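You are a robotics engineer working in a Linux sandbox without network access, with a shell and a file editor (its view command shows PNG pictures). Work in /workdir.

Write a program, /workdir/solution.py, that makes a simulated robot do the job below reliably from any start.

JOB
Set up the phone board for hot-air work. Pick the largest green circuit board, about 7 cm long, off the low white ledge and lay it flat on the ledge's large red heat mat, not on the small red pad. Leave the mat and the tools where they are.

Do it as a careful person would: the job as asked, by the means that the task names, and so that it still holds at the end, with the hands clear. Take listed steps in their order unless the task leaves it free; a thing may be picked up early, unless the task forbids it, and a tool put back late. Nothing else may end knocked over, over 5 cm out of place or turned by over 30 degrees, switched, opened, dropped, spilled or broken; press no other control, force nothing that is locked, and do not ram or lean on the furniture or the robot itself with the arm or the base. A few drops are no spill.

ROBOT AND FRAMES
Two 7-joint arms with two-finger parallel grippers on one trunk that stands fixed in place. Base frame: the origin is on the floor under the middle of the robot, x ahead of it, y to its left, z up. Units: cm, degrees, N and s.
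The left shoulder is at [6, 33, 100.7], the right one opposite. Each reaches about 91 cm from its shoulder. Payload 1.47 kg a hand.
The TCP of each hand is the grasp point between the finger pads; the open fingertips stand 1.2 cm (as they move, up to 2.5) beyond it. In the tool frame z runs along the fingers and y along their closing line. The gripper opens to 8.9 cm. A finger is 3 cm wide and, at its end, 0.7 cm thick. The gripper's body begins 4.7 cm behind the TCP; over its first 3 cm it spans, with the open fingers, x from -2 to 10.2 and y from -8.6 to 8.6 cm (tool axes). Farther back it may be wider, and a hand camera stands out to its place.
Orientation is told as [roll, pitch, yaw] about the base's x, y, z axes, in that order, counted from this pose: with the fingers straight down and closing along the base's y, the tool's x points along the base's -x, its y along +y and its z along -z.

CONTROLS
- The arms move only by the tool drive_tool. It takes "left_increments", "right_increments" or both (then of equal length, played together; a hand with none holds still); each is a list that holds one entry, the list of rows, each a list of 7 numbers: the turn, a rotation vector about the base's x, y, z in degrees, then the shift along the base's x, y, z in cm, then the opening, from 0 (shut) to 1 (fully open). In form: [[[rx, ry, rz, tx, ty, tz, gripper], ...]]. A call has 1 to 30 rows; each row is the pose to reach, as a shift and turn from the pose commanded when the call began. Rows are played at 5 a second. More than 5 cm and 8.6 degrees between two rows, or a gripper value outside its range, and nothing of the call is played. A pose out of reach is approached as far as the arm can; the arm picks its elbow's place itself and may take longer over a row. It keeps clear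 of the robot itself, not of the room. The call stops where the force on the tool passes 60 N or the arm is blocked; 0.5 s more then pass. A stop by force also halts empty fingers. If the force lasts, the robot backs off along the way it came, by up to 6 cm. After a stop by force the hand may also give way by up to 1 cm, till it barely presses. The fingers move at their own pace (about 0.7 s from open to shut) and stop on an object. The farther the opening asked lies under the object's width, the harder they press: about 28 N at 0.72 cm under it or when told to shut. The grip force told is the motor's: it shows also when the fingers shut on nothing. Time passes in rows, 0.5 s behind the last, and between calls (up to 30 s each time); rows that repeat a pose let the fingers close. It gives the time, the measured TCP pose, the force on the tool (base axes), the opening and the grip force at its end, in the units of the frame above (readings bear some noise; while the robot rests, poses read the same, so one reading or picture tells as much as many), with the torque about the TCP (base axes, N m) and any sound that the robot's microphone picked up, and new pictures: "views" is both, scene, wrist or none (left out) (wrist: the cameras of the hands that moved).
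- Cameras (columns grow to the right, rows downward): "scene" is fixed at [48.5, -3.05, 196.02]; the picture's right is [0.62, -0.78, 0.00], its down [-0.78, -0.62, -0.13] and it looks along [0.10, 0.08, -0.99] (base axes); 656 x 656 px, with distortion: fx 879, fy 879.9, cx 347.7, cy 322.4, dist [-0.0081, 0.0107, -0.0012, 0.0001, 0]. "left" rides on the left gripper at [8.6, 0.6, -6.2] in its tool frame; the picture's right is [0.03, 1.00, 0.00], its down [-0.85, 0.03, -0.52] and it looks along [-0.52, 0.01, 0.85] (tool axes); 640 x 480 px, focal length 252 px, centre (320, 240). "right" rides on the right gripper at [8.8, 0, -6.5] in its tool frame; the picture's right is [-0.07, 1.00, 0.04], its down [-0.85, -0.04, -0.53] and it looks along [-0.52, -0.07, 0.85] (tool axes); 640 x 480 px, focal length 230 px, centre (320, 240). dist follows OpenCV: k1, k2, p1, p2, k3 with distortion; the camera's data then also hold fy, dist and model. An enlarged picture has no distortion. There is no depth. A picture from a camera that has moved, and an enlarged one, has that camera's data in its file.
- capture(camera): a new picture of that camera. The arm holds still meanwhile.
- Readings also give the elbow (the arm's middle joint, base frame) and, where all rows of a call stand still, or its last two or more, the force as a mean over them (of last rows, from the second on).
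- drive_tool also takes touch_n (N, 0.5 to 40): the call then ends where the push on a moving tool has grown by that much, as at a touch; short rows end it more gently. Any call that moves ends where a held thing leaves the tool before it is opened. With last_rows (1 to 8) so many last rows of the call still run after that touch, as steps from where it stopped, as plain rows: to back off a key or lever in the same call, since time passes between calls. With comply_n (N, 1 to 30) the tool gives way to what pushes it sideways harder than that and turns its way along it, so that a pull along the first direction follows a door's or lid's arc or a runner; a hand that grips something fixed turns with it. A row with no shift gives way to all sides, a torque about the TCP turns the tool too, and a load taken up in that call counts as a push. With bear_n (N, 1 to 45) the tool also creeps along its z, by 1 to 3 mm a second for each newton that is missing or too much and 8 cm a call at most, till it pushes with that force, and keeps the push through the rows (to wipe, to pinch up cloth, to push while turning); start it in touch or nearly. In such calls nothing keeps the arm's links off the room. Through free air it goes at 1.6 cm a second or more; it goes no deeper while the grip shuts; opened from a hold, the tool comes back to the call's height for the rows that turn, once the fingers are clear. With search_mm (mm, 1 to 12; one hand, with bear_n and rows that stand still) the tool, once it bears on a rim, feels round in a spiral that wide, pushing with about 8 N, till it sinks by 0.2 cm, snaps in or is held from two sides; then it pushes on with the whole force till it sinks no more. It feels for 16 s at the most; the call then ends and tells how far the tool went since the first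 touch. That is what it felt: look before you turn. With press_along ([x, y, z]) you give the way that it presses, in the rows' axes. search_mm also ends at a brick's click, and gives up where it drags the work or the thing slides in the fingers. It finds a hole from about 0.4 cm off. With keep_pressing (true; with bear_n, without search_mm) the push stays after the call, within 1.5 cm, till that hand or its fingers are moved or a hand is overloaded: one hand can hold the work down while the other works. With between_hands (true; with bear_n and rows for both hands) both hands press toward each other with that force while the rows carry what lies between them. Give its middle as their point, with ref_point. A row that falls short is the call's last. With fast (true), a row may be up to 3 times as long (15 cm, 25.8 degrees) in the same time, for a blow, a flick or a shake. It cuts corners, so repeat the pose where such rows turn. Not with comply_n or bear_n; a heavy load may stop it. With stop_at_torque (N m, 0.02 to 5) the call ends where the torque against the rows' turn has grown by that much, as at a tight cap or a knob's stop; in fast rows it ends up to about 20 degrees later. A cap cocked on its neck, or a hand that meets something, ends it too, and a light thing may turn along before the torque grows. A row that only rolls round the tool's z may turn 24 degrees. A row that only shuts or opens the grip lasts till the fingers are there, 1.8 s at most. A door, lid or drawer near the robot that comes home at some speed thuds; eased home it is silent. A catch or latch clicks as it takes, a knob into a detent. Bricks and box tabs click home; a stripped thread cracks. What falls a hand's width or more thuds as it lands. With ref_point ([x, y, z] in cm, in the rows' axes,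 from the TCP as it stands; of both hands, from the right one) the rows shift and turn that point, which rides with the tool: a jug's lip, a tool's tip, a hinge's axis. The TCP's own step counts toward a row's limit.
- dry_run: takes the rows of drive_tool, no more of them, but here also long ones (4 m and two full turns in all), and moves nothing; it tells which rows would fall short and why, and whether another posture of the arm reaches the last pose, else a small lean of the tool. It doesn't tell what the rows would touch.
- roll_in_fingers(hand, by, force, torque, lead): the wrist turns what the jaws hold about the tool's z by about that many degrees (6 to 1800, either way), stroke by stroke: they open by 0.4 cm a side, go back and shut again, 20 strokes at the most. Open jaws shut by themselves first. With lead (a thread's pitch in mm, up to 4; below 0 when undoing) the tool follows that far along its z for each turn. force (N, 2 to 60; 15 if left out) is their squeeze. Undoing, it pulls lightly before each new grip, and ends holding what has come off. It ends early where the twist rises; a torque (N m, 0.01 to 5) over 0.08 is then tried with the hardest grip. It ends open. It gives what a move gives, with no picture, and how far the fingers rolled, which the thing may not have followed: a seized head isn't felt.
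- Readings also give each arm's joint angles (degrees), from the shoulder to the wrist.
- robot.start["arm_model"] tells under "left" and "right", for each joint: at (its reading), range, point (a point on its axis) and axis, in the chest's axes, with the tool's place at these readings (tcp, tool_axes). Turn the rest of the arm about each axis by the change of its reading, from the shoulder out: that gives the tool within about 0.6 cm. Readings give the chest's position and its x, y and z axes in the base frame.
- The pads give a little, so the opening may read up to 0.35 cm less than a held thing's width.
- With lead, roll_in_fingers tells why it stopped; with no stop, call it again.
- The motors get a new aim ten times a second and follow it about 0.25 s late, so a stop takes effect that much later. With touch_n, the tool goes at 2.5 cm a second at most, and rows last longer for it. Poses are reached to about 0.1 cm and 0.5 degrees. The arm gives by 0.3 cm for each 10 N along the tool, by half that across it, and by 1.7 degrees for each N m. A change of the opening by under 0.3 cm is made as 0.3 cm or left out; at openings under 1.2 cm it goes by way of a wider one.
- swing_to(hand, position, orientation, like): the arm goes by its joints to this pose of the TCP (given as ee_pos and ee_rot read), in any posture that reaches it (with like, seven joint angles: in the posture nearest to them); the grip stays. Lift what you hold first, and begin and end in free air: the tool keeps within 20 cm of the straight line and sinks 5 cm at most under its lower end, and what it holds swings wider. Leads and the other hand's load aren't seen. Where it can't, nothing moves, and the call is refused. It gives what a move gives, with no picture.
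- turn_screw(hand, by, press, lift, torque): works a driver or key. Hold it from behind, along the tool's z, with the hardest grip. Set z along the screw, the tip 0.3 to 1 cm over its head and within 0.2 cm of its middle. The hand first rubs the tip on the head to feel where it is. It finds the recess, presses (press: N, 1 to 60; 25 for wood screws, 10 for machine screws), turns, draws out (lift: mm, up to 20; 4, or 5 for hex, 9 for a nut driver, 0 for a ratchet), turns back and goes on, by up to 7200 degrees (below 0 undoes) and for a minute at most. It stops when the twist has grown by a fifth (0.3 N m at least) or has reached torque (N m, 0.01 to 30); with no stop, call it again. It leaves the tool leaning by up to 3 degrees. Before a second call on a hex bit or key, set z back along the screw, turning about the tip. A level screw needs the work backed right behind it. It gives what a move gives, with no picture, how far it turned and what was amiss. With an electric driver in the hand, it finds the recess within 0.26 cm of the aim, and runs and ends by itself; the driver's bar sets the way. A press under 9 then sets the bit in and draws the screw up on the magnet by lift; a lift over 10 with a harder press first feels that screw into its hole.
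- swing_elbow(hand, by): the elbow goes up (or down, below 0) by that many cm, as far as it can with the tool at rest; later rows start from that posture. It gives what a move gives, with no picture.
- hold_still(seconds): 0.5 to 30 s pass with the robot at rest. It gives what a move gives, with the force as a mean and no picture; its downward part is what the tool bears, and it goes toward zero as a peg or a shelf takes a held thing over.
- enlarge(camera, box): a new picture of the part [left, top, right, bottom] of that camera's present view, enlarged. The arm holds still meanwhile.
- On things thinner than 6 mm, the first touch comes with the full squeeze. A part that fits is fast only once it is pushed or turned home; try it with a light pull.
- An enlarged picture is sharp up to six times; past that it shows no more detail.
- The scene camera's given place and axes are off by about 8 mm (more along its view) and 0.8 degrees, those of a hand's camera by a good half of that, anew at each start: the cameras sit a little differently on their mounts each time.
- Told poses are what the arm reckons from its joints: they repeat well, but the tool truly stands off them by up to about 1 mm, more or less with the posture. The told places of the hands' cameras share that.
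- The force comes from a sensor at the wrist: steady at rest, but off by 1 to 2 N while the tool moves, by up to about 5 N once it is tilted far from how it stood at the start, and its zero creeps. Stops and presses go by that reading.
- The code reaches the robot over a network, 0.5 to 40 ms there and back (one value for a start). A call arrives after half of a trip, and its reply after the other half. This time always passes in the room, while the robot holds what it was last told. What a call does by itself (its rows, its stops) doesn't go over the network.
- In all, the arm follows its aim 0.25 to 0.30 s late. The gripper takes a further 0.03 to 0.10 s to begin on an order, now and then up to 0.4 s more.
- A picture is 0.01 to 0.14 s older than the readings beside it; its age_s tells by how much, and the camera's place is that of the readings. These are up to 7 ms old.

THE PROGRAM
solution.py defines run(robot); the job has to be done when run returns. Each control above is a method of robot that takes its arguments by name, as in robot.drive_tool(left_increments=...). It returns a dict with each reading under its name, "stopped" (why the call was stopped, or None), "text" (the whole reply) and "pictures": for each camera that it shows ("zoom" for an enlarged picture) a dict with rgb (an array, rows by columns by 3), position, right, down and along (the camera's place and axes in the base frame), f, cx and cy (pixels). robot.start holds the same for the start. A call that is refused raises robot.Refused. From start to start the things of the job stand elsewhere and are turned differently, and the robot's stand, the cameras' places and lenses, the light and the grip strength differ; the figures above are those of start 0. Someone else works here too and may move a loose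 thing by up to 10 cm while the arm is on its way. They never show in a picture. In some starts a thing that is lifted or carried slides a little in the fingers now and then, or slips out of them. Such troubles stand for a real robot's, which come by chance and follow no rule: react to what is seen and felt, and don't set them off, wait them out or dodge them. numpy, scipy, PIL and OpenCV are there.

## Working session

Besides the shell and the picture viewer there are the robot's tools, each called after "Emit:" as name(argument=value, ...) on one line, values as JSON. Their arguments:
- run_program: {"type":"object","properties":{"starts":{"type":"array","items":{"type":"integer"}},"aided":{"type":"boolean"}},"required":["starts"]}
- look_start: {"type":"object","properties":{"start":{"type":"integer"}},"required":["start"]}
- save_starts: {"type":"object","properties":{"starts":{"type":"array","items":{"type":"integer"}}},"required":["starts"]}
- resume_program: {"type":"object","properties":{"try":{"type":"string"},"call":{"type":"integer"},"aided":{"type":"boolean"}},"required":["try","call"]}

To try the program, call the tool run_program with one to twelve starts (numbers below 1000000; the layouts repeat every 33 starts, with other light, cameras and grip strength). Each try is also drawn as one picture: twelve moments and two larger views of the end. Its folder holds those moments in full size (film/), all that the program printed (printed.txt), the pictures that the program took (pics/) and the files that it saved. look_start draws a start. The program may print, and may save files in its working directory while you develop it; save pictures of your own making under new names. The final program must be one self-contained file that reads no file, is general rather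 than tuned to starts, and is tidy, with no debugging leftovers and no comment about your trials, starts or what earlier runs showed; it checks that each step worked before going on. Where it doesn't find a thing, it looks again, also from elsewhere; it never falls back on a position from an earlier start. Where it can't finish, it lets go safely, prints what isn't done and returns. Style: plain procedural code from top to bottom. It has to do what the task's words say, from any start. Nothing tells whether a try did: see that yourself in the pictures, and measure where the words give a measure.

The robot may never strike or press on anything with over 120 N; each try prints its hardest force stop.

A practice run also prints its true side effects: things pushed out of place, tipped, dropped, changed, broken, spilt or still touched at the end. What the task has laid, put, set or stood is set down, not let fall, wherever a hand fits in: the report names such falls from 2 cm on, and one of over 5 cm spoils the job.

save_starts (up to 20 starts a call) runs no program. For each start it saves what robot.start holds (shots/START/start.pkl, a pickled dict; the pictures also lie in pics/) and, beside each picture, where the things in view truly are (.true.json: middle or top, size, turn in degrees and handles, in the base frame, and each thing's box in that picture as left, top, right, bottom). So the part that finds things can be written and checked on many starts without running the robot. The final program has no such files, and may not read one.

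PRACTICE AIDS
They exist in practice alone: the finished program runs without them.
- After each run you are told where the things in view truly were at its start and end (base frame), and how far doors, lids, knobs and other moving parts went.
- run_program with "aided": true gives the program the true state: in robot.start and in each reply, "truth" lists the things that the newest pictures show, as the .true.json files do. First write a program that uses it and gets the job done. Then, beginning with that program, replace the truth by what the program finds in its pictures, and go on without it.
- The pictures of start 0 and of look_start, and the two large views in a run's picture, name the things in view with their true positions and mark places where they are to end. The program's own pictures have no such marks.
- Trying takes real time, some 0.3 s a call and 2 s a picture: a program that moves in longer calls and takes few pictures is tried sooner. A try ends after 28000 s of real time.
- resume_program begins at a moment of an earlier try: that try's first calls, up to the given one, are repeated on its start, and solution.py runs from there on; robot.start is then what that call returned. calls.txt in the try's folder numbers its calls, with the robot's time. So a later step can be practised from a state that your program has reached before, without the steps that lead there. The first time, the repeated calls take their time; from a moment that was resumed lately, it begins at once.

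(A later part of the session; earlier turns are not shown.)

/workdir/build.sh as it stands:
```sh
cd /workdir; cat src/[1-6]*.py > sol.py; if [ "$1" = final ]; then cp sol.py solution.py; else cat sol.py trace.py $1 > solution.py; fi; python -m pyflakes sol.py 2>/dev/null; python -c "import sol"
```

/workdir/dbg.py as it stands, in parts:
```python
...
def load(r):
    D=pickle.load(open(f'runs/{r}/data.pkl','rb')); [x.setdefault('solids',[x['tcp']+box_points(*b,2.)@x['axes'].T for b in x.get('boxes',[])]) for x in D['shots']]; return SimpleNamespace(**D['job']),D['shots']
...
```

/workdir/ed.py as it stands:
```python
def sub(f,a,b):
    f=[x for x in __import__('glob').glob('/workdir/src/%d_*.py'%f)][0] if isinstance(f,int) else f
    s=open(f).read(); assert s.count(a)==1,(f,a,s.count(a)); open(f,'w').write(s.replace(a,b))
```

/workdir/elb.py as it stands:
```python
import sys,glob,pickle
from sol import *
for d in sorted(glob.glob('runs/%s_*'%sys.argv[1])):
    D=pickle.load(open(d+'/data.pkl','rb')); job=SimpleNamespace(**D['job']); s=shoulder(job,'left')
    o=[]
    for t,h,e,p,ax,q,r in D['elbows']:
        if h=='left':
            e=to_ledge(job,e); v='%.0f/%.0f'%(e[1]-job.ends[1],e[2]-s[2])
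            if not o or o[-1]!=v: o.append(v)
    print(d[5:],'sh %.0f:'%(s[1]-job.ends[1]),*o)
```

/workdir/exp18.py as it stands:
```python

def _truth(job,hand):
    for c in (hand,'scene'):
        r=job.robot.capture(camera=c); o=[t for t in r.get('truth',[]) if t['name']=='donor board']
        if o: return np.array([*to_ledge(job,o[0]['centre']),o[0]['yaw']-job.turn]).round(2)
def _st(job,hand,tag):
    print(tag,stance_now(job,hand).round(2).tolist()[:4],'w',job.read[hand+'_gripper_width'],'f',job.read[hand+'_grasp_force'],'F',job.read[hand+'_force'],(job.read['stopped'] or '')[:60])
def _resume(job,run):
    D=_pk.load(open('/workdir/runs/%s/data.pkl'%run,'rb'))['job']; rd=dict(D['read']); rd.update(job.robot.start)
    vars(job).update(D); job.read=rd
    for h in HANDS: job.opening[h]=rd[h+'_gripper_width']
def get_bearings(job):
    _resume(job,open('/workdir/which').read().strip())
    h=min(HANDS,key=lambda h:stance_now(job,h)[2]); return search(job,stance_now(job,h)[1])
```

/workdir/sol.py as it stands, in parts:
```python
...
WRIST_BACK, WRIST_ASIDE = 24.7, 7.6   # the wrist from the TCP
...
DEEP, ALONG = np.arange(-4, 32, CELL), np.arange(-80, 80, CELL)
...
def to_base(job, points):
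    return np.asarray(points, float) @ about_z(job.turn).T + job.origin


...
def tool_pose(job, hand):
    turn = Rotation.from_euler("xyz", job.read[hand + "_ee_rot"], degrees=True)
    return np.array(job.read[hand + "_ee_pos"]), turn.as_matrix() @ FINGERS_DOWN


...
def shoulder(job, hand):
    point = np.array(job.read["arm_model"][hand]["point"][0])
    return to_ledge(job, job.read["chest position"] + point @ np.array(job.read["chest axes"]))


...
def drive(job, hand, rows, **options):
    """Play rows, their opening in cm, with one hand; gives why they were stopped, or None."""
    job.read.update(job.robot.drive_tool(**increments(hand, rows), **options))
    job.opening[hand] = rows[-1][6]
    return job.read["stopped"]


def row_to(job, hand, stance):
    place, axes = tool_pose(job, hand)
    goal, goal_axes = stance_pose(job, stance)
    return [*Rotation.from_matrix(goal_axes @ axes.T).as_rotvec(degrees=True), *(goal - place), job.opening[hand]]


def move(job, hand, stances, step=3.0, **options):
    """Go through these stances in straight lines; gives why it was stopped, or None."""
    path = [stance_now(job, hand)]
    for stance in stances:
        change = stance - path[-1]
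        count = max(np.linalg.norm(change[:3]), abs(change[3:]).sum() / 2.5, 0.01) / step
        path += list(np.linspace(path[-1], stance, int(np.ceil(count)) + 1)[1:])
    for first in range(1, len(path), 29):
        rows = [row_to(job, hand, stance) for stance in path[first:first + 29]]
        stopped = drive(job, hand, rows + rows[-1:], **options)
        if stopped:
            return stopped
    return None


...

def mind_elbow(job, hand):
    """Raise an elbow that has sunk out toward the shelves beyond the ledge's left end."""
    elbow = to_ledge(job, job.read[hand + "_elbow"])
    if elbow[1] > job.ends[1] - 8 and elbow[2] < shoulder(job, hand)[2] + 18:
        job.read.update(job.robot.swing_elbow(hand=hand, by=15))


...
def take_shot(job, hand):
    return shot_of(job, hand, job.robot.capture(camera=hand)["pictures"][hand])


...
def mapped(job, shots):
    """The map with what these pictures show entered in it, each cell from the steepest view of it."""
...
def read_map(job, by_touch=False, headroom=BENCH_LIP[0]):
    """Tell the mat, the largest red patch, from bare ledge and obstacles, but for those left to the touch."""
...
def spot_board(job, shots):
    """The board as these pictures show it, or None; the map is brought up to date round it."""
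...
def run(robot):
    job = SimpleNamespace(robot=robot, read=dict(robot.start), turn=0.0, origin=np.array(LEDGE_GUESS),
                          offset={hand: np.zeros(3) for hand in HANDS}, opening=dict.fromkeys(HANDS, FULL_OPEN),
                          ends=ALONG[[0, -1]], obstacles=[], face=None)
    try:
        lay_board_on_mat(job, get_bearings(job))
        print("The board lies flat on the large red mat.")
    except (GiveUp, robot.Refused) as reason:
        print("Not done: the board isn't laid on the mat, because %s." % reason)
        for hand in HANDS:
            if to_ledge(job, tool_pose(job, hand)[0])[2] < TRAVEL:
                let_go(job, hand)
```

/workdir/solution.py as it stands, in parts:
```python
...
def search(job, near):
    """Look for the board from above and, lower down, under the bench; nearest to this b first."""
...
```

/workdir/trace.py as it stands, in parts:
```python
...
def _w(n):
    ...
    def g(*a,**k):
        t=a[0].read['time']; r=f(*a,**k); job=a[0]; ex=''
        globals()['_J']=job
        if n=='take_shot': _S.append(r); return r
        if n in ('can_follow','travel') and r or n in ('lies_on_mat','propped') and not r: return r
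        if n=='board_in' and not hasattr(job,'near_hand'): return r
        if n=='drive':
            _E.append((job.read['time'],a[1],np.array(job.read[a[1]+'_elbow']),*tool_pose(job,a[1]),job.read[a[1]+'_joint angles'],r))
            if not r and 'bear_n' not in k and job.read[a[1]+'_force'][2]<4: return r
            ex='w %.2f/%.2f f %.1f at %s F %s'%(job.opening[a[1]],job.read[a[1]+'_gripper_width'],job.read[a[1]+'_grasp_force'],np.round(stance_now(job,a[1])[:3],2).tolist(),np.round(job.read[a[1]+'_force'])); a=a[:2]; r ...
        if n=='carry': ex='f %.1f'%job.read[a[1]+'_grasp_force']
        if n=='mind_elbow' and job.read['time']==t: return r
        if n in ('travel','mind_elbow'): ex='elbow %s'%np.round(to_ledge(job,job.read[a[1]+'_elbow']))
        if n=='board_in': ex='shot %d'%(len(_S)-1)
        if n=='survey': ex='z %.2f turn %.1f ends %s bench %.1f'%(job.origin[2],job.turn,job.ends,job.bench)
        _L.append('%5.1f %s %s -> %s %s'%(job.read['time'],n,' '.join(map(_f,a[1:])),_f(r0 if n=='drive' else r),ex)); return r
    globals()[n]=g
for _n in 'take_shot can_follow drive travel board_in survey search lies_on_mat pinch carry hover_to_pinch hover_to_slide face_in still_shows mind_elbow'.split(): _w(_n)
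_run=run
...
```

Emit:
resume_program(try="047_start176", call=86)

```text
start 176: the program ran to its end; ended at 171 s after 16 calls; force stops 0; side effects: donor board doesn't lie flat; picture: runs/050_start176/film.png
truly, at the start (base frame, cm): donor board middle [69.2, -7.3, 72.3], turned -4.0 degrees; worn heat mat top [69.3, 29.3, 72.4], turned -89.0 degrees; old toothbrush middle [72.0, 22.0, 73.1], turned -127.0 degrees; blue port board middle [82.3, 26.7, 78.0], turned -29.0 degrees; precision screwdriver middle [70.0, 4.1, 73.1], turned -146.0 degrees; cracked screen middle [96.6, -54.2, 78.4], turned -85.0 degrees; cracked smartphone middle [96.6, -54.2, 77.9], turned -85.0 degrees; SIM reader flex cable middle [83.3, 23.7, 78.0], turned 44.0 degrees; scratched circuit board middle [88.8, -39.8, 77.8], turned -77.0 degrees
truly, at the end (base frame, cm): donor board middle [70.7, 16.5, 73.0], turned 41.0 degrees; worn heat mat top [69.4, 29.3, 72.4], turned -89.0 degrees; old toothbrush middle [72.1, 22.1, 73.1], turned -127.0 degrees; red laminating pad middle [77.4, 8.8, 72.4], turned -64.0 degrees; SIM reader flex cable middle [83.3, 23.7, 78.0], turned 44.0 degrees; precision screwdriver middle [70.0, 4.1, 73.1], turned -146.0 degrees; blue port board middle [82.3, 26.7, 78.0], turned -29.0 degrees; opened phone middle [82.1, 3.5, 78.1], turned -85.0 degrees; clear wrapper film middle [77.5, 0.2, 72.4], its own corners [[73.5, 2.6, 72.9], [75.5, -4.0, 72.2], [81.5, -2.2, 72.2], [79.4, 4.4, 72.9]], 100% lying open; display label card middle [90.0, 21.9, 78.0], turned -17.0 degrees; warmer power switch middle [86.7, 0.3, 82.9], turned to -0.0 degrees (shut 0.0, open 24.0); black SIM tray middle [92.5, 25.5, 78.0], turned 2.0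 degrees; warmer dial middle [86.5, -4.2, 82.8], turned to 0.0 degrees (shut 0.0, open 270.0); blue SIM tray middle [94.3, 28.6, 78.0], turned -8.0 degrees; vibration motor middle [96.5, 23.9, 78.1], turned 15.0 degrees; white loudspeaker middle [95.8, 25.4, 78.1], turned -1.0 degrees
truly, parts that move: warmer power switch turns from 0 (shut) to 24 (open) degrees: -0 at the start, -0 to -0 on the way, -0 at the end; warmer dial turns from 0 (shut) to 270 (open) degrees: 0 at the start, 0 to 0 on the way, 0 at the end
home [-32.  -5.  18.] [ 151.  -46. -126.  102.  -80.   41.   73.] 136.8 
[7, 11, 9, 66, 35, -38] [-27. -16.   9.] [ 175.  -68. -115.   65.  -88.   97.   86.] 140.6 
raised [-27. -16.   9.] [ 175.  -68. -115.   65.  -88.   97.   86.] 141.5 
home [-30.  -0.  11.] [ 141.  -64. -105.  102.  -98.   60.   74.] 145.2 
[7, 11, 9, 76, 30, 0] [-27. -15.   9.] [ 175.  -69. -114.   61.  -82.   99.  129.] 148.2 
raised [-27. -15.   9.] [ 175.  -69. -114.   61.  -82.   99.  128.] 149.1 
home [-30.  -0.  12.] [ 141.  -64. -105.  102.  -97.   59.   73.] 152.0 
[7, -10, 9, 60, 30, 0] [-26. -16.   5.] [ 175.  -79.  -96.   69. -107.   95.  102.] 153.9 
raised [-26. -16.   5.] [ 175.  -79.  -96.   69. -107.   94.  102.] 154.8 
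home [-29.   2.   5.] [ 138.  -80.  -93.  103. -108.   74.   70.] 156.6 
[7, 28, 9, 80, 30, 0] [-28.  -1.   7.] [145. -75. -95.  82. -98. 106. 128.] 159.5 
raised [-32. -12.  19.] [ 172.  -42. -156.   85.  -50.   70.  119.] 161.2 
home [-32.  -6.  18.] [ 152.  -45. -128.  102.  -78.   39.   72.] 164.2 
[7, 28, 9, -50, 30, 0] [-38.  10.  11.] [ 114.  -65. -107.  106.  -58.   39.  -20.] 166.4 
raised [-37.  -5.  23.] [ 149.  -31. -151.  109.   22.   26.  -72.] 168.3 
home [-35. -13.  22.] [ 175.  -34. -158.  104.  -56.   24.   64.] 170.5 
Not done: the board isn't laid on the mat, because test.
```

```bash
cd /workdir && python - <<'E'
from ed import sub
import re
s=open('src/2_motion.py').read()
s=re.sub(r'def mind_elbow.*?\n\n\n','',s,flags=re.S).replace('    mind_elbow(job, hand)\n','')
open('src/2_motion.py','w').write(s)
sub(6,'    mind_elbow(job, hand)\n','')
sub(6,"ends=ALONG[[0, -1]], obstacles=[]","obstacles=[]")
sub(2,'''def move(job, hand, stances''','''def elbow_is_out(job, hand):
    """Whether the elbow has sunk to the left, where shelves stand beyond the ledge's end."""
    place, axes = tool_pose(job, hand)
    root = to_base(job, shoulder(job, hand))
    normal = np.cross(place - WRIST_BACK * axes[:, 2] - root, job.read[hand + "_elbow"] - root)
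    return normal[2] > 0.7 * np.linalg.norm(normal)


def move(job, hand, stances''')
sub(2,'''    """Go through these stances in straight lines; gives why it was stopped, or None."""''','''    """Go through these stances in straight lines, keeping the elbow up; gives why it was stopped, or None."""''')
sub(2,'''    for first in range(1, len(path), 29):
        rows = [row_to(job, hand, stance) for stance in path[first:first + 29]]
        stopped = drive(job, hand, rows + rows[-1:], **options)
        if stopped:
            return stopped
''','''    while len(path) > 1:
        if step > 1 and elbow_is_out(job, hand):
            job.read.update(job.robot.swing_elbow(hand=hand, by=15))
        count = 6 if step > 1 and elbow_is_out(job, hand) else 29
        rows = [row_to(job, hand, stance) for stance in path[1:count + 1]]
        stopped = drive(job, hand, rows + rows[-1:], **options)
        if stopped:
            return stopped
        path = path[count:]
''')
sub('trace.py',"still_shows mind_elbow'","still_shows elbow_is_out'")
sub('trace.py',"        if n=='mind_elbow' and job.read['time']==t: return r\n        if n in ('travel','mind_elbow'): ex=","        if n=='elbow_is_out' and not r: return r\n        if n in ('travel','elbow_is_out'): ex=")
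E
sh build.sh exp18.py; cat >> solution.py <<'E'
def get_bearings(job):
    _resume(job,'047_start176'); job.ground=mapped(job,_pk.load(open('/workdir/runs/047_start176/data.pkl','rb'))['shots'][:4]); read_map(job); return spot_board(job,[take_shot(job,'left')])
E
python - <<'E'
import glob,pickle
from sol import *
for d in sorted(glob.glob('runs/04[89]_*')):
    D=pickle.load(open(d+'/data.pkl','rb')); job=SimpleNamespace(**D['job']); o=[]
    for t,h,e,p,ax,q,r in D['elbows']:
        root=to_base(job,shoulder(job,h)); n=np.cross(p-WRIST_BACK*ax[:,2]-root,e-root); v='%s%.1f'%(h[0],n[2]/np.linalg.norm(n))
        if not o or o[-1]!=v: o.append(v)
    print(d[5:],*o)
E
```

```text
048_start165 l0.2 l0.1 r0.3 r0.2 r0.1 r0.7 r0.3 l0.4 l0.1 l0.0 l0.1
048_start177 l0.0 r-0.0 r-0.3 r-0.5 l0.1 l-0.4 l0.0
048_start180 l0.0 r-0.0 r-0.2 r0.1 l0.2 l-0.0 l0.0
048_start201 l-0.1 r-0.0 r-0.1 r-0.3 r-0.5 r-0.4 r0.4 l0.6 l-0.2 r0.1 r0.0 r0.1 r0.2 l0.5 l0.0 r0.2 r0.6 l-0.3 l-0.1 l0.2 r0.9 r0.7 l-0.8 l-0.7
049_start176 l0.6 l0.7 l0.9 l1.0 l0.9 l0.4 l0.5 l0.6 l0.5 l0.4
```

Emit:
resume_program(try="047_start176", call=86)

```text
start 176: the program ran to its end; ended at 170 s after 23 calls; force stops 0; side effects: none; picture: runs/051_start176/film.png
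truly, at the start (base frame, cm): donor board middle [69.2, -7.3, 72.3], turned -4.0 degrees; worn heat mat top [69.3, 29.3, 72.4], turned -89.0 degrees; old toothbrush middle [72.0, 22.0, 73.1], turned -127.0 degrees; blue port board middle [82.3, 26.7, 78.0], turned -29.0 degrees; precision screwdriver middle [70.0, 4.1, 73.1], turned -146.0 degrees; cracked screen middle [96.6, -54.2, 78.4], turned -85.0 degrees; cracked smartphone middle [96.6, -54.2, 77.9], turned -85.0 degrees; SIM reader flex cable middle [83.3, 23.7, 78.0], turned 44.0 degrees; scratched circuit board middle [88.8, -39.8, 77.8], turned -77.0 degrees
truly, at the end (base frame, cm): donor board middle [69.3, 33.4, 72.6], turned 7.0 degrees; worn heat mat top [69.5, 29.3, 72.4], turned -89.0 degrees; old toothbrush middle [72.1, 22.1, 73.1], turned -128.0 degrees; blue port board middle [82.3, 26.7, 78.0], turned -29.0 degrees; SIM reader flex cable middle [83.3, 23.7, 78.0], turned 44.0 degrees; camera bracket middle [88.5, 37.6, 78.2], turned -69.0 degrees; buzzer module middle [85.0, 47.9, 78.2], turned -70.0 degrees; warmer dial middle [86.5, -4.2, 82.8], turned to 0.0 degrees (shut 0.0, open 270.0); precision screwdriver middle [70.0, 4.1, 73.1], turned -146.0 degrees; headphone jack board middle [85.2, 51.2, 78.0], turned -34.0 degrees; display label card middle [90.0, 21.9, 78.0], turned -17.0 degrees; used paper wipe middle [91.1, 41.3, 78.1], its own corners [[88.4, 43.9, 78.0], [91.1, 37.6, 78.0], [93.9, 38.8, 78.0], [91.2, 45.1, 78.0]], 100% lying open; clear wrapper film middle [77.5, 0.2, 72.4], its own corners [[73.5, 2.6, 72.9], [75.5, -4.0, 72.2], [81.5, -2.2, 72.2], [79.4, 4.4, 72.9]], 100% lying open; warmer power switch middle [86.7, 0.3, 82.9], turned to -0.0 degrees (shut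 0.0, open 24.0); black SIM tray middle [92.5, 25.5, 78.0], turned 2.0 degrees; red laminating pad middle [77.4, 8.8, 72.4], turned -64.0 degrees
truly, parts that move: warmer power switch turns from 0 (shut) to 24 (open) degrees: -0 at the start, -0 to -0 on the way, -0 at the end; warmer dial turns from 0 (shut) to 270 (open) degrees: 0 at the start, 0 to 0 on the way, 0 at the end
The board lies flat on the large red mat.
```

```bash
cd /workdir && cut -c1-150 runs/051*/log.txt | grep -v face_in; python elb.py 051
```

```text
140.4 hover_to_pinch [8.1, 11.3, 0.8, 34.7, 1.7, 19.1] 4.00 left -> (left [7.3, 11.0, 0.9, 71.4, 29.7, -41.3] None) 
144.9 drive left -> : the force on the tool chan w 4.00/3.96 f 0.1 at [7.46, 10.87, 0.92] F [-0.  1. -0.]
149.1 drive left -> None w 2.70/3.24 f 17.9 at [7.63, 10.7, 0.82] F [-1.  1. 15.]
149.1 pinch left -> True 
150.6 elbow_is_out left -> True elbow [-26.  28.  31.]
151.5 elbow_is_out left -> True elbow [-26.  28.  31.]
153.4 elbow_is_out left -> True elbow [-26.  33.  32.]
158.9 carry left [4][7.2, 28.2, 1.5, 0.0, 25.0, 0.0] -> True f 17.6
158.9 lies_on_mat [8.0, 28.0, 0.0, 0.0, 0.0, 0.0] 0.80 -> True 
161.2 drive left -> : the force on the tool chan w 2.70/3.24 f 17.3 at [7.21, 28.17, 0.36] F [-1. -1. -1.]
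164.2 drive left -> : the force on the tool chan w 5.60/5.63 f 0.3 at [7.15, 28.08, 0.03] F [-1. -1. -1.]
166.2 lies_on_mat [8.0, 28.2, 0.0, 0.4, 0.0, -0.0] -> True 
166.2 elbow_is_out left -> True elbow [-35.  48.  44.]
170.2 board_in  -> (0.83 [7.8, 28.2, 0.0, 1.5, 0.0, 0.0]) shot 4
170.2 lies_on_mat [7.8, 28.2, 0.0, 1.5, 0.0, 0.0] -> True 
051_start176 sh -11: -16/4 -16/3 -16/2 -10/4 4/14 4/15 -7/28
```

```bash
cd /workdir && python - <<'E'
from ed import sub
sub(2,'''    """Whether the elbow has sunk to the left, where shelves stand beyond the ledge's end."""''','''    """Whether this is the left arm with its elbow sunk outward, where shelves stand beyond the ledge's end."""''')
sub(2,"    return normal[2] > 0.7","    return hand == \"left\" and normal[2] > 0.7")
E
sh build.sh final; awk 'length>120' solution.py; python -m pycodestyle --max-line-length=120 solution.py 2>&1 | head; python - <<'E'
import re,ast
s=open('/workdir/solution.py').read(); t=ast.parse(s)
names=[n.name for n in t.body if isinstance(n,(ast.FunctionDef,ast.ClassDef))]+[x.id for n in t.body if isinstance(n,ast.Assign) for tg in n.targets for x in ast.walk(tg) if isinstance(x,ast.Name)]
print([n for n in names if len(re.findall(r'\b%s\b'%n,s))<2]); print([l for l in s.split('\n') if re.search(r'open\(|print\(|pickle|truth',l)])
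E
sed -n '/^def lay_board_on_mat/,$p' solution.py; rm -rf src_bak51; cp -r src src_bak51
```

```text
python3.13: No module named pycodestyle
['run']
['        print("The board lies flat on the large red mat.")', '        print("Not done: the board isn\'t laid on the mat, because %s." % reason)']
def lay_board_on_mat(job, board):
    """Look, act and look again, until the board is seen on the mat with the hand clear of it."""
    misses, last_b = 0, 0.0
    for _ in range(40):
        if board is None:
            board = search(job, last_b)
        last_b = board[1]
        if lies_on_mat(job, board):
            eye = np.array([LANE, min(last_b, job.ends[1] - 10), 28])
            go_to_first(job, job.near_hand, look_stances(job, job.near_hand, eye))
            board = spot_board(job, [take_shot(job, job.near_hand)])
            if board is not None and lies_on_mat(job, board):
                return
            continue
        if misses >= 12:
            raise GiveUp("neither hand gets the board away from where it lies")

        by_touch = under_board(board, 3.0 if propped(board) or misses > 1 else 0.4)
        read_map(job, by_touch)
        opening = STRADDLE if misses % 5 == 3 else LANDING
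        first_hand = handiest(job, board)[0] if misses > 1 else job.near_hand
        plan = misses % 5 < 4 and hover_to_pinch(job, board, opening, first_hand)
        plan = plan or hover_to_slide(job, board, by_touch, misses)
        read_map(job)
        if plan is None:
            board, misses = None, misses + 1
            continue
        hand, stance, shift = plan
        shot = take_shot(job, hand)
        aimed_at, board = board, spot_board(job, [shot])
        if shift is not None and (board is None or stance[5]) and still_shows(job, shot, aimed_at):
            board = aimed_at  # the fingers hide it, or the rolled hand's camera is too low to place it well
        if board is None or (abs(wrap(board - aimed_at)) > [0.6, 0.6, 1.0, 7, 9, 9]).any():
            continue

        if shift is None:
            if not job.face:
                learn_face(job, shot, board)
            pick_and_lay(job, hand, moved_with(stance, aimed_at, board), opening, board)
        else:
            slide(job, hand, stance, shift, board)
        board = look_back(job, hand)
        misses = 0 if np.linalg.norm((board - aimed_at)[:2]) > 1.5 else misses + 1
    raise GiveUp("the board kept slipping from the fingers")


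def run(robot):
    job = SimpleNamespace(robot=robot, read=dict(robot.start), turn=0.0, origin=np.array(LEDGE_GUESS),
                          offset={hand: np.zeros(3) for hand in HANDS}, opening=dict.fromkeys(HANDS, FULL_OPEN),
                          obstacles=[], face=None)
    try:
        lay_board_on_mat(job, get_bearings(job))
        print("The board lies flat on the large red mat.")
    except (GiveUp, robot.Refused) as reason:
        print("Not done: the board isn't laid on the mat, because %s." % reason)
        for hand in HANDS:
            if to_ledge(job, tool_pose(job, hand)[0])[2] < TRAVEL:
                let_go(job, hand)
```

Emit:
run_program(starts=[20,21,22,23,24,25])

```text
start 20: the program ran to its end; ended at 60 s after 36 calls; force stops 0; side effects: none; picture: runs/052_start20/film.png
truly, at the start (base frame, cm): donor board middle [57.4, -0.8, 71.8], turned 19.0 degrees; worn heat mat top [58.6, 34.1, 71.8], turned -86.0 degrees; warmer dial middle [74.2, 0.9, 82.2], turned to 0.0 degrees (shut 0.0, open 270.0); blue port board middle [70.4, 31.9, 77.5], turned -30.0 degrees; old toothbrush middle [61.7, 27.0, 72.6], turned -123.0 degrees; warmer power switch middle [74.4, 5.4, 82.3], turned to -0.0 degrees (shut 0.0, open 24.0); SIM reader flex cable middle [71.4, 28.9, 77.5], turned 44.0 degrees; opened phone middle [69.6, 7.7, 77.6], turned -88.0 degrees; precision screwdriver middle [57.8, 9.5, 72.5], turned -146.0 degrees; clear wrapper film middle [65.2, 5.5, 71.9], its own corners [[61.3, 7.9, 72.3], [63.2, 1.3, 71.6], [69.2, 3.0, 71.6], [67.2, 9.6, 72.4]], 100% lying open; camera bracket middle [76.7, 42.7, 77.7], turned -69.0 degrees; buzzer module middle [73.3, 53.1, 77.7], turned -71.0 degrees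; display label card middle [78.0, 27.0, 77.4], turned -18.0 degrees; red laminating pad middle [65.3, 14.1, 71.9], turned -65.0 degrees; used paper wipe middle [79.4, 46.4, 77.5], its own corners [[76.7, 49.0, 77.5], [79.3, 42.7, 77.4], [82.1, 43.8, 77.4], [79.5, 50.2, 77.4]], 100% lying open; UV start key middle [78.4, -25.8, 86.1], slid to -0.0 (shut 0.0, open 0.2)
truly, at the end (base frame, cm): donor board middle [58.6, 37.9, 72.0], turned 6.0 degrees; worn heat mat top [58.6, 34.1, 71.8], turned -86.0 degrees; old toothbrush middle [61.7, 27.0, 72.6], turned -123.0 degrees; scratched circuit board middle [76.0, -34.7, 77.3], turned -78.0 degrees; blue port board middle [70.4, 31.9, 77.5], turned -30.0 degrees; SIM reader flex cable middle [71.4, 28.9, 77.5], turned 44.0 degrees; phone back cover middle [82.0, -41.2, 78.6], turned -86.0 degrees; keypad phone middle [82.0, -41.2, 77.8], turned -86.0 degrees; UV curing lamp middle [78.6, -21.9, 81.5], turned -86.0 degrees; camera bracket middle [76.7, 42.7, 77.7], turned -69.0 degrees; buzzer module middle [73.3, 53.1, 77.7], turned -71.0 degrees; cracked screen middle [83.6, -49.1, 77.8], turned -86.0 degrees; cracked smartphone middle [83.6, -49.1, 77.4], turned -86.0 degrees; display label card middle [78.0, 27.0, 77.4], turned -18.0 degrees; headphone jack board middle [73.6, 56.4, 77.5], turned -35.0 degrees; red laminating pad middle [65.3, 14.1, 71.9], turned -65.0 degrees
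truly, parts that move: warmer dial turns from 0 (shut) to 270 (open) degrees: 0 at the start, 0 to 0 on the way, 0 at the end; warmer power switch turns from 0 (shut) to 24 (open) degrees: -0 at the start, -0 to -0 on the way, -0 at the end; UV start key slides from 0 (shut) to 2 (open) mm: -0 at the start, -0 to -0 on the way, -0 at the end; charger power switch turns from 0 (shut) to 24 (open) degrees: -0 at the start, -0 to -0 on the way, -0 at the end
The board lies flat on the large red mat.

start 21: the program ran to its end; ended at 103 s after 58 calls; force stops 0; side effects: none; picture: runs/052_start21/film.png
truly, at the start (base frame, cm): donor board middle [66.3, -20.1, 72.2], turned 0.0 degrees; worn heat mat top [69.5, 19.4, 72.3], turned -99.0 degrees; warmer dial middle [84.3, -17.1, 82.7], turned to 0.0 degrees (shut 0.0, open 270.0); precision screwdriver middle [68.7, -7.2, 72.9], turned -151.0 degrees; UV start key middle [86.3, -44.0, 86.5], slid to -0.0 (shut 0.0, open 0.2); opened phone middle [79.7, -11.2, 78.0], turned -86.0 degrees; warmer power switch middle [84.9, -12.6, 82.8], turned to -0.0 degrees (shut 0.0, open 24.0); clear wrapper film middle [75.8, -11.8, 72.3], its own corners [[72.1, -9.0, 72.8], [73.4, -15.8, 72.1], [79.5, -14.6, 72.1], [78.1, -7.8, 72.8]], 100% lying open; UV curing lamp middle [86.8, -40.2, 82.0], turned -91.0 degrees; scratched circuit board middle [82.6, -52.1, 77.7], turned -101.0 degrees; red laminating pad middle [76.6, -3.2, 72.4], turned -70.0 degrees; charger power switch middle [95.2, -26.2, 79.5], turned to -0.0 degrees (shut 0.0, open 24.0); old toothbrush middle [71.0, 11.8, 73.0], turned -136.0 degrees
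truly, at the end (base frame, cm): donor board middle [71.0, 21.1, 72.5], turned 0.0 degrees; worn heat mat top [69.6, 19.4, 72.3], turned -98.0 degrees; old toothbrush middle [71.1, 11.8, 73.0], turned -136.0 degrees; blue port board middle [83.2, 14.2, 77.9], turned -35.0 degrees; SIM reader flex cable middle [83.8, 11.1, 78.0], turned 43.0 degrees; camera bracket middle [90.4, 24.4, 78.1], turned -75.0 degrees; buzzer module middle [87.9, 35.0, 78.1], turned -76.0 degrees; display label card middle [90.3, 8.6, 77.9], turned -23.0 degrees; red laminating pad middle [76.6, -3.2, 72.4], turned -70.0 degrees; precision screwdriver middle [68.7, -7.2, 72.9], turned -151.0 degrees; cracked screen glass middle [93.5, 35.9, 78.5], turned 9.0 degrees; silicone repair mat middle [96.8, 21.8, 77.8], turned -91.0 degrees; opened phone middle [79.7, -11.2, 78.0], turned -86.0 degrees; UV curing lamp middle [86.8, -40.2, 82.0], turned -91.0 degrees; hot-air gun middle [83.6, 53.6, 85.5], turned -1.0 degrees; clear wrapper film middle [75.8, -11.8, 72.3], its own corners [[72.1, -9.0, 72.8], [73.4, -15.8, 72.1], [79.5, -14.6, 72.1], [78.1, -7.8, 72.8]], 100% lying open
truly, parts that move: warmer dial turns from 0 (shut) to 270 (open) degrees: 0 at the start, 0 to 0 on the way, 0 at the end; UV start key slides from 0 (shut) to 2 (open) mm: -0 at the start, -0 to -0 on the way, -0 at the end; warmer power switch turns from 0 (shut) to 24 (open) degrees: -0 at the start, -0 to -0 on the way, -0 at the end; charger power switch turns from 0 (shut) to 24 (open) degrees: -0 at the start, -0 to -0 on the way, -0 at the end
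The board lies flat on the large red mat.

start 22: the program ran to its end; ended at 71 s after 43 calls; force stops 0; side effects: none; picture: runs/052_start22/film.png
truly, at the start (base frame, cm): donor board middle [52.4, -13.5, 72.7], turned 4.0 degrees; worn heat mat top [52.8, 25.6, 72.7], turned -89.0 degrees; warmer dial middle [70.4, -7.8, 83.1], turned to 0.0 degrees (shut 0.0, open 270.0); warmer power switch middle [70.4, -3.3, 83.2], turned to -0.0 degrees (shut 0.0, open 24.0); old toothbrush middle [55.4, 18.3, 73.4], turned -126.0 degrees; blue port board middle [65.3, 23.0, 78.4], turned -27.0 degrees; opened phone middle [65.8, -0.2, 78.5], turned -83.0 degrees; SIM reader flex cable middle [66.2, 20.2, 79.0], turned 47.0 degrees; clear wrapper film middle [61.3, -3.6, 72.8], its own corners [[57.2, -1.4, 73.2], [59.4, -7.9, 72.6], [65.3, -6.0, 72.6], [63.1, 0.6, 73.2]], 100% lying open; precision screwdriver middle [53.7, 0.0, 73.4], turned -144.0 degrees; red laminating pad middle [60.9, 5.1, 72.8], turned -62.0 degrees; display label card middle [73.1, 18.4, 78.4], turned -15.0 degrees; UV curing lamp middle [75.7, -30.5, 82.4], turned -83.0 degrees; camera bracket middle [71.3, 34.0, 78.6], turned -67.0 degrees; charger power switch middle [82.3, -15.5, 79.9], turned to -0.0 degrees (shut 0.0, open 24.0); screen warmer middle [81.6, -1.3, 83.3], turned -83.0 degrees
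truly, at the end (base frame, cm): donor board middle [51.6, 26.1, 72.9], turned 67.0 degrees; worn heat mat top [52.8, 25.6, 72.7], turned -89.0 degrees; old toothbrush middle [55.5, 18.3, 73.4], turned -126.0 degrees; blue port board middle [65.3, 23.0, 78.4], turned -27.0 degrees; SIM reader flex cable middle [66.2, 20.2, 79.0], turned 47.0 degrees; red laminating pad middle [60.9, 5.1, 72.8], turned -62.0 degrees; precision screwdriver middle [53.7, 0.0, 73.4], turned -144.0 degrees; display label card middle [73.1, 18.4, 78.4], turned -15.0 degrees; camera bracket middle [71.3, 34.0, 78.6], turned -67.0 degrees; light sensor board middle [73.7, 32.0, 78.4], turned -53.0 degrees; black SIM tray middle [75.6, 22.1, 78.4], turned 4.0 degrees; opened phone middle [65.8, -0.2, 78.5], turned -83.0 degrees; blue SIM tray middle [77.3, 25.2, 78.4], turned -6.0 degrees; clear wrapper film middle [61.3, -3.6, 72.8], its own corners [[57.2, -1.4, 73.2], [59.4, -7.9, 72.6], [65.3, -6.0, 72.6], [63.1, 0.6, 73.2]], 100% lying open; silicone repair mat middle [77.9, 32.3, 78.3], turned -83.0 degrees; warmer power switch middle [70.4, -3.3, 83.2], turned to -0.0 degrees (shut 0.0, open 24.0)
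truly, parts that move: warmer dial turns from 0 (shut) to 270 (open) degrees: 0 at the start, 0 to 0 on the way, 0 at the end; warmer power switch turns from 0 (shut) to 24 (open) degrees: -0 at the start, -0 to -0 on the way, -0 at the end; charger power switch turns from 0 (shut) to 24 (open) degrees: -0 at the start, -0 to -0 on the way, -0 at the end
The board lies flat on the large red mat.

start 23: the program ran to its end; ended at 79 s after 46 calls; force stops 0; side effects: none; picture: runs/052_start23/film.png
truly, at the start (base frame, cm): donor board middle [53.1, -22.5, 72.7], turned -14.0 degrees; worn heat mat top [59.8, 16.1, 72.7], turned -93.0 degrees; blue port board middle [71.3, 12.4, 78.3], turned -37.0 degrees; old toothbrush middle [62.0, 8.7, 73.4], turned -130.0 degrees; warmer dial middle [71.2, -18.8, 83.1], turned to 0.0 degrees (shut 0.0, open 270.0); SIM reader flex cable middle [72.0, 9.3, 78.3], turned 37.0 degrees; warmer power switch middle [72.0, -14.4, 83.2], turned to -0.0 degrees (shut 0.0, open 24.0); buzzer module middle [76.8, 33.0, 78.6], turned -78.0 degrees; precision screwdriver middle [56.0, -8.3, 73.4], turned -154.0 degrees; camera bracket middle [79.0, 22.3, 78.5], turned -77.0 degrees; opened phone middle [67.9, -10.5, 78.4], turned -93.0 degrees; clear wrapper film middle [62.9, -13.2, 72.8], its own corners [[59.3, -10.3, 73.2], [60.4, -17.1, 72.5], [66.5, -16.1, 72.5], [65.4, -9.3, 73.3]], 100% lying open; headphone jack board middle [77.5, 36.3, 78.3], turned -42.0 degrees; used paper wipe middle [82.0, 25.7, 78.4], its own corners [[79.7, 28.6, 78.3], [81.5, 22.0, 78.3], [84.4, 22.8, 78.3], [82.6, 29.4, 78.3]], 100% lying open; display label card middle [78.2, 6.6, 78.3], turned -25.0 degrees; UV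 curing lamp middle [72.7, -42.0, 82.4], turned -93.0 degrees
truly, at the end (base frame, cm): donor board middle [60.3, 19.9, 72.9], turned -2.0 degrees; worn heat mat top [59.9, 16.1, 72.7], turned -93.0 degrees; old toothbrush middle [62.0, 8.7, 73.4], turned -130.0 degrees; blue port board middle [71.3, 12.4, 78.3], turned -37.0 degrees; SIM reader flex cable middle [72.0, 9.3, 78.3], turned 37.0 degrees; scratched circuit board middle [67.4, -53.6, 78.1], turned -92.0 degrees; camera bracket middle [79.0, 22.3, 78.5], turned -77.0 degrees; display label card middle [78.2, 6.6, 78.3], turned -25.0 degrees; red laminating pad middle [64.1, -4.6, 72.8], turned -72.0 degrees; black SIM tray middle [81.3, 9.8, 78.4], turned -6.0 degrees; precision screwdriver middle [56.0, -8.3, 73.4], turned -154.0 degrees; blue SIM tray middle [83.5, 12.6, 78.4], turned -16.0 degrees; silicone repair mat middle [85.3, 19.5, 78.2], turned -93.0 degrees; UV curing lamp middle [72.7, -42.0, 82.4], turned -93.0 degrees; white loudspeaker middle [84.5, 9.3, 78.4], turned -9.0 degrees; opened phone middle [67.9, -10.5, 78.4], turned -93.0 degrees
truly, parts that move: warmer dial turns from 0 (shut) to 270 (open) degrees: 0 at the start, 0 to 0 on the way, 0 at the end; warmer power switch turns from 0 (shut) to 24 (open) degrees: -0 at the start, -0 to -0 on the way, -0 at the end; charger power switch turns from 0 (shut) to 24 (open) degrees: -0 at the start, -0 to -0 on the way, -0 at the end
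The board lies flat on the large red mat.

start 24: the program ran to its end; ended at 62 s after 35 calls; force stops 0; side effects: none; picture: runs/052_start24/film.png
truly, at the start (base frame, cm): donor board middle [68.2, -13.4, 73.6], turned 6.0 degrees; worn heat mat top [73.7, 22.2, 73.6], turned -84.0 degrees; precision screwdriver middle [70.6, -3.6, 74.3], turned -150.0 degrees; clear wrapper film middle [77.7, -8.0, 73.7], its own corners [[74.0, -5.3, 74.1], [75.5, -12.1, 73.4], [81.5, -10.8, 73.4], [80.0, -4.0, 74.1]], 100% lying open; warmer dial middle [86.4, -13.2, 84.0], turned to 0.0 degrees (shut 0.0, open 270.0); old toothbrush middle [77.0, 15.3, 74.4], turned -121.0 degrees; opened phone middle [82.6, -5.1, 79.4], turned -90.0 degrees; warmer power switch middle [86.9, -8.7, 84.1], turned to -0.0 degrees (shut 0.0, open 24.0); blue port board middle [84.7, 18.0, 79.3], turned -34.0 degrees
truly, at the end (base frame, cm): donor board middle [73.6, 25.7, 73.8], turned 1.0 degrees; worn heat mat top [73.7, 22.2, 73.6], turned -84.0 degrees; old toothbrush middle [77.1, 15.3, 74.4], turned -121.0 degrees; blue port board middle [84.7, 18.0, 79.3], turned -34.0 degrees; SIM reader flex cable middle [85.4, 14.9, 79.3], turned 39.0 degrees; camera bracket middle [91.8, 28.3, 79.5], turned -74.0 degrees; light sensor board middle [94.0, 26.0, 79.3], turned -60.0 degrees; display label card middle [91.9, 12.6, 79.2], turned -22.0 degrees; used paper wipe middle [94.7, 31.8, 79.3], its own corners [[92.1, 34.6, 79.3], [94.4, 28.1, 79.2], [97.2, 29.1, 79.2], [95.0, 35.6, 79.2]], 100% lying open; red laminating pad middle [78.4, 0.6, 73.7], turned -69.0 degrees; black SIM tray middle [94.8, 16.0, 79.3], turned -3.0 degrees; blue SIM tray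 middle [96.8, 18.9, 79.3], turned -13.0 degrees; precision screwdriver middle [70.6, -3.6, 74.3], turned -150.0 degrees; silicone repair mat middle [98.2, 25.9, 79.2], turned -90.0 degrees; white loudspeaker middle [98.0, 15.6, 79.4], turned -6.0 degrees; antenna flex cable middle [99.9, 28.2, 79.3], turned -31.0 degrees
truly, parts that move: warmer dial turns from 0 (shut) to 270 (open) degrees: 0 at the start, 0 to 0 on the way, 0 at the end; warmer power switch turns from 0 (shut) to 24 (open) degrees: -0 at the start, -0 to -0 on the way, -0 at the end; UV start key slides from 0 (shut) to 2 (open) mm: -0 at the start, -0 to -0 on the way, -0 at the end
The board lies flat on the large red mat.

start 25: the program ran to its end; ended at 58 s after 36 calls; force stops 0; side effects: none; picture: runs/052_start25/film.png
truly, at the start (base frame, cm): donor board middle [63.8, -16.2, 72.1], turned 9.0 degrees; worn heat mat top [66.5, 17.8, 72.1], turned -108.0 degrees; precision screwdriver middle [65.1, -5.8, 72.8], turned -153.0 degrees; warmer dial middle [80.4, -16.2, 82.5], turned to 0.0 degrees (shut 0.0, open 270.0); warmer power switch middle [81.2, -11.7, 82.6], turned to -0.0 degrees (shut 0.0, open 24.0); clear wrapper film middle [72.0, -10.6, 72.1], its own corners [[68.4, -7.7, 72.6], [69.6, -14.6, 71.9], [75.7, -13.5, 71.9], [74.5, -6.7, 72.7]], 100% lying open; opened phone middle [77.0, -7.9, 77.8], turned -92.0 degrees; red laminating pad middle [73.1, -2.1, 72.2], turned -71.0 degrees; UV curing lamp middle [82.2, -39.4, 81.8], turned -92.0 degrees; old toothbrush middle [66.7, 10.1, 72.8], turned -145.0 degrees; charger power switch middle [91.1, -25.6, 79.3], turned to -0.0 degrees (shut 0.0, open 24.0); screen warmer middle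 [92.5, -11.5, 82.7], turned -92.0 degrees; scratched circuit board middle [80.2, -51.4, 77.5], turned -73.0 degrees; cell charger middle [96.7, -27.4, 79.4], turned -92.0 degrees; blue port board middle [80.2, 15.1, 77.7], turned -36.0 degrees; SIM reader flex cable middle [80.6, 12.2, 78.4], turned 38.0 degrees
truly, at the end (base frame, cm): donor board middle [67.9, 18.5, 72.3], turned -1.0 degrees; worn heat mat top [66.6, 17.8, 72.1], turned -108.0 degrees; old toothbrush middle [66.8, 10.0, 72.9], turned -145.0 degrees; blue port board middle [80.2, 15.1, 77.7], turned -36.0 degrees; SIM reader flex cable middle [80.6, 12.2, 78.4], turned 38.0 degrees; camera bracket middle [87.7, 25.1, 77.9], turned -76.0 degrees; red laminating pad middle [73.1, -2.1, 72.2], turned -71.0 degrees; display label card middle [87.2, 9.3, 77.7], turned -24.0 degrees; precision screwdriver middle [65.1, -5.8, 72.8], turned -153.0 degrees; scratched circuit board middle [80.2, -51.4, 77.5], turned -73.0 degrees; black SIM tray middle [90.2, 12.6, 77.8], turned -5.0 degrees; opened phone middle [77.0, -7.9, 77.8], turned -92.0 degrees; used paper wipe middle [90.8, 28.5, 77.8], its own corners [[88.4, 31.4, 77.7], [90.3, 24.7, 77.7], [93.2, 25.6, 77.7], [91.3, 32.2, 77.7]], 100% lying open; UV curing lamp middle [82.2, -39.4, 81.8], turned -92.0 degrees; silicone repair mat middle [94.1, 22.3, 77.6], turned -92.0 degrees; clear wrapper film middle [72.0, -10.6, 72.1], its own corners [[68.4, -7.7, 72.6], [69.6, -14.6, 71.9], [75.7, -13.5, 71.9], [74.5, -6.7, 72.7]], 100% lying open
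truly, parts that move: warmer dial turns from 0 (shut) to 270 (open) degrees: 0 at the start, 0 to 0 on the way, 0 at the end; warmer power switch turns from 0 (shut) to 24 (open) degrees: -0 at the start, -0 to -0 on the way, -0 at the end; charger power switch turns from 0 (shut) to 24 (open) degrees: -0 at the start, -0 to -0 on the way, -0 at the end
The board lies flat on the large red mat.
```

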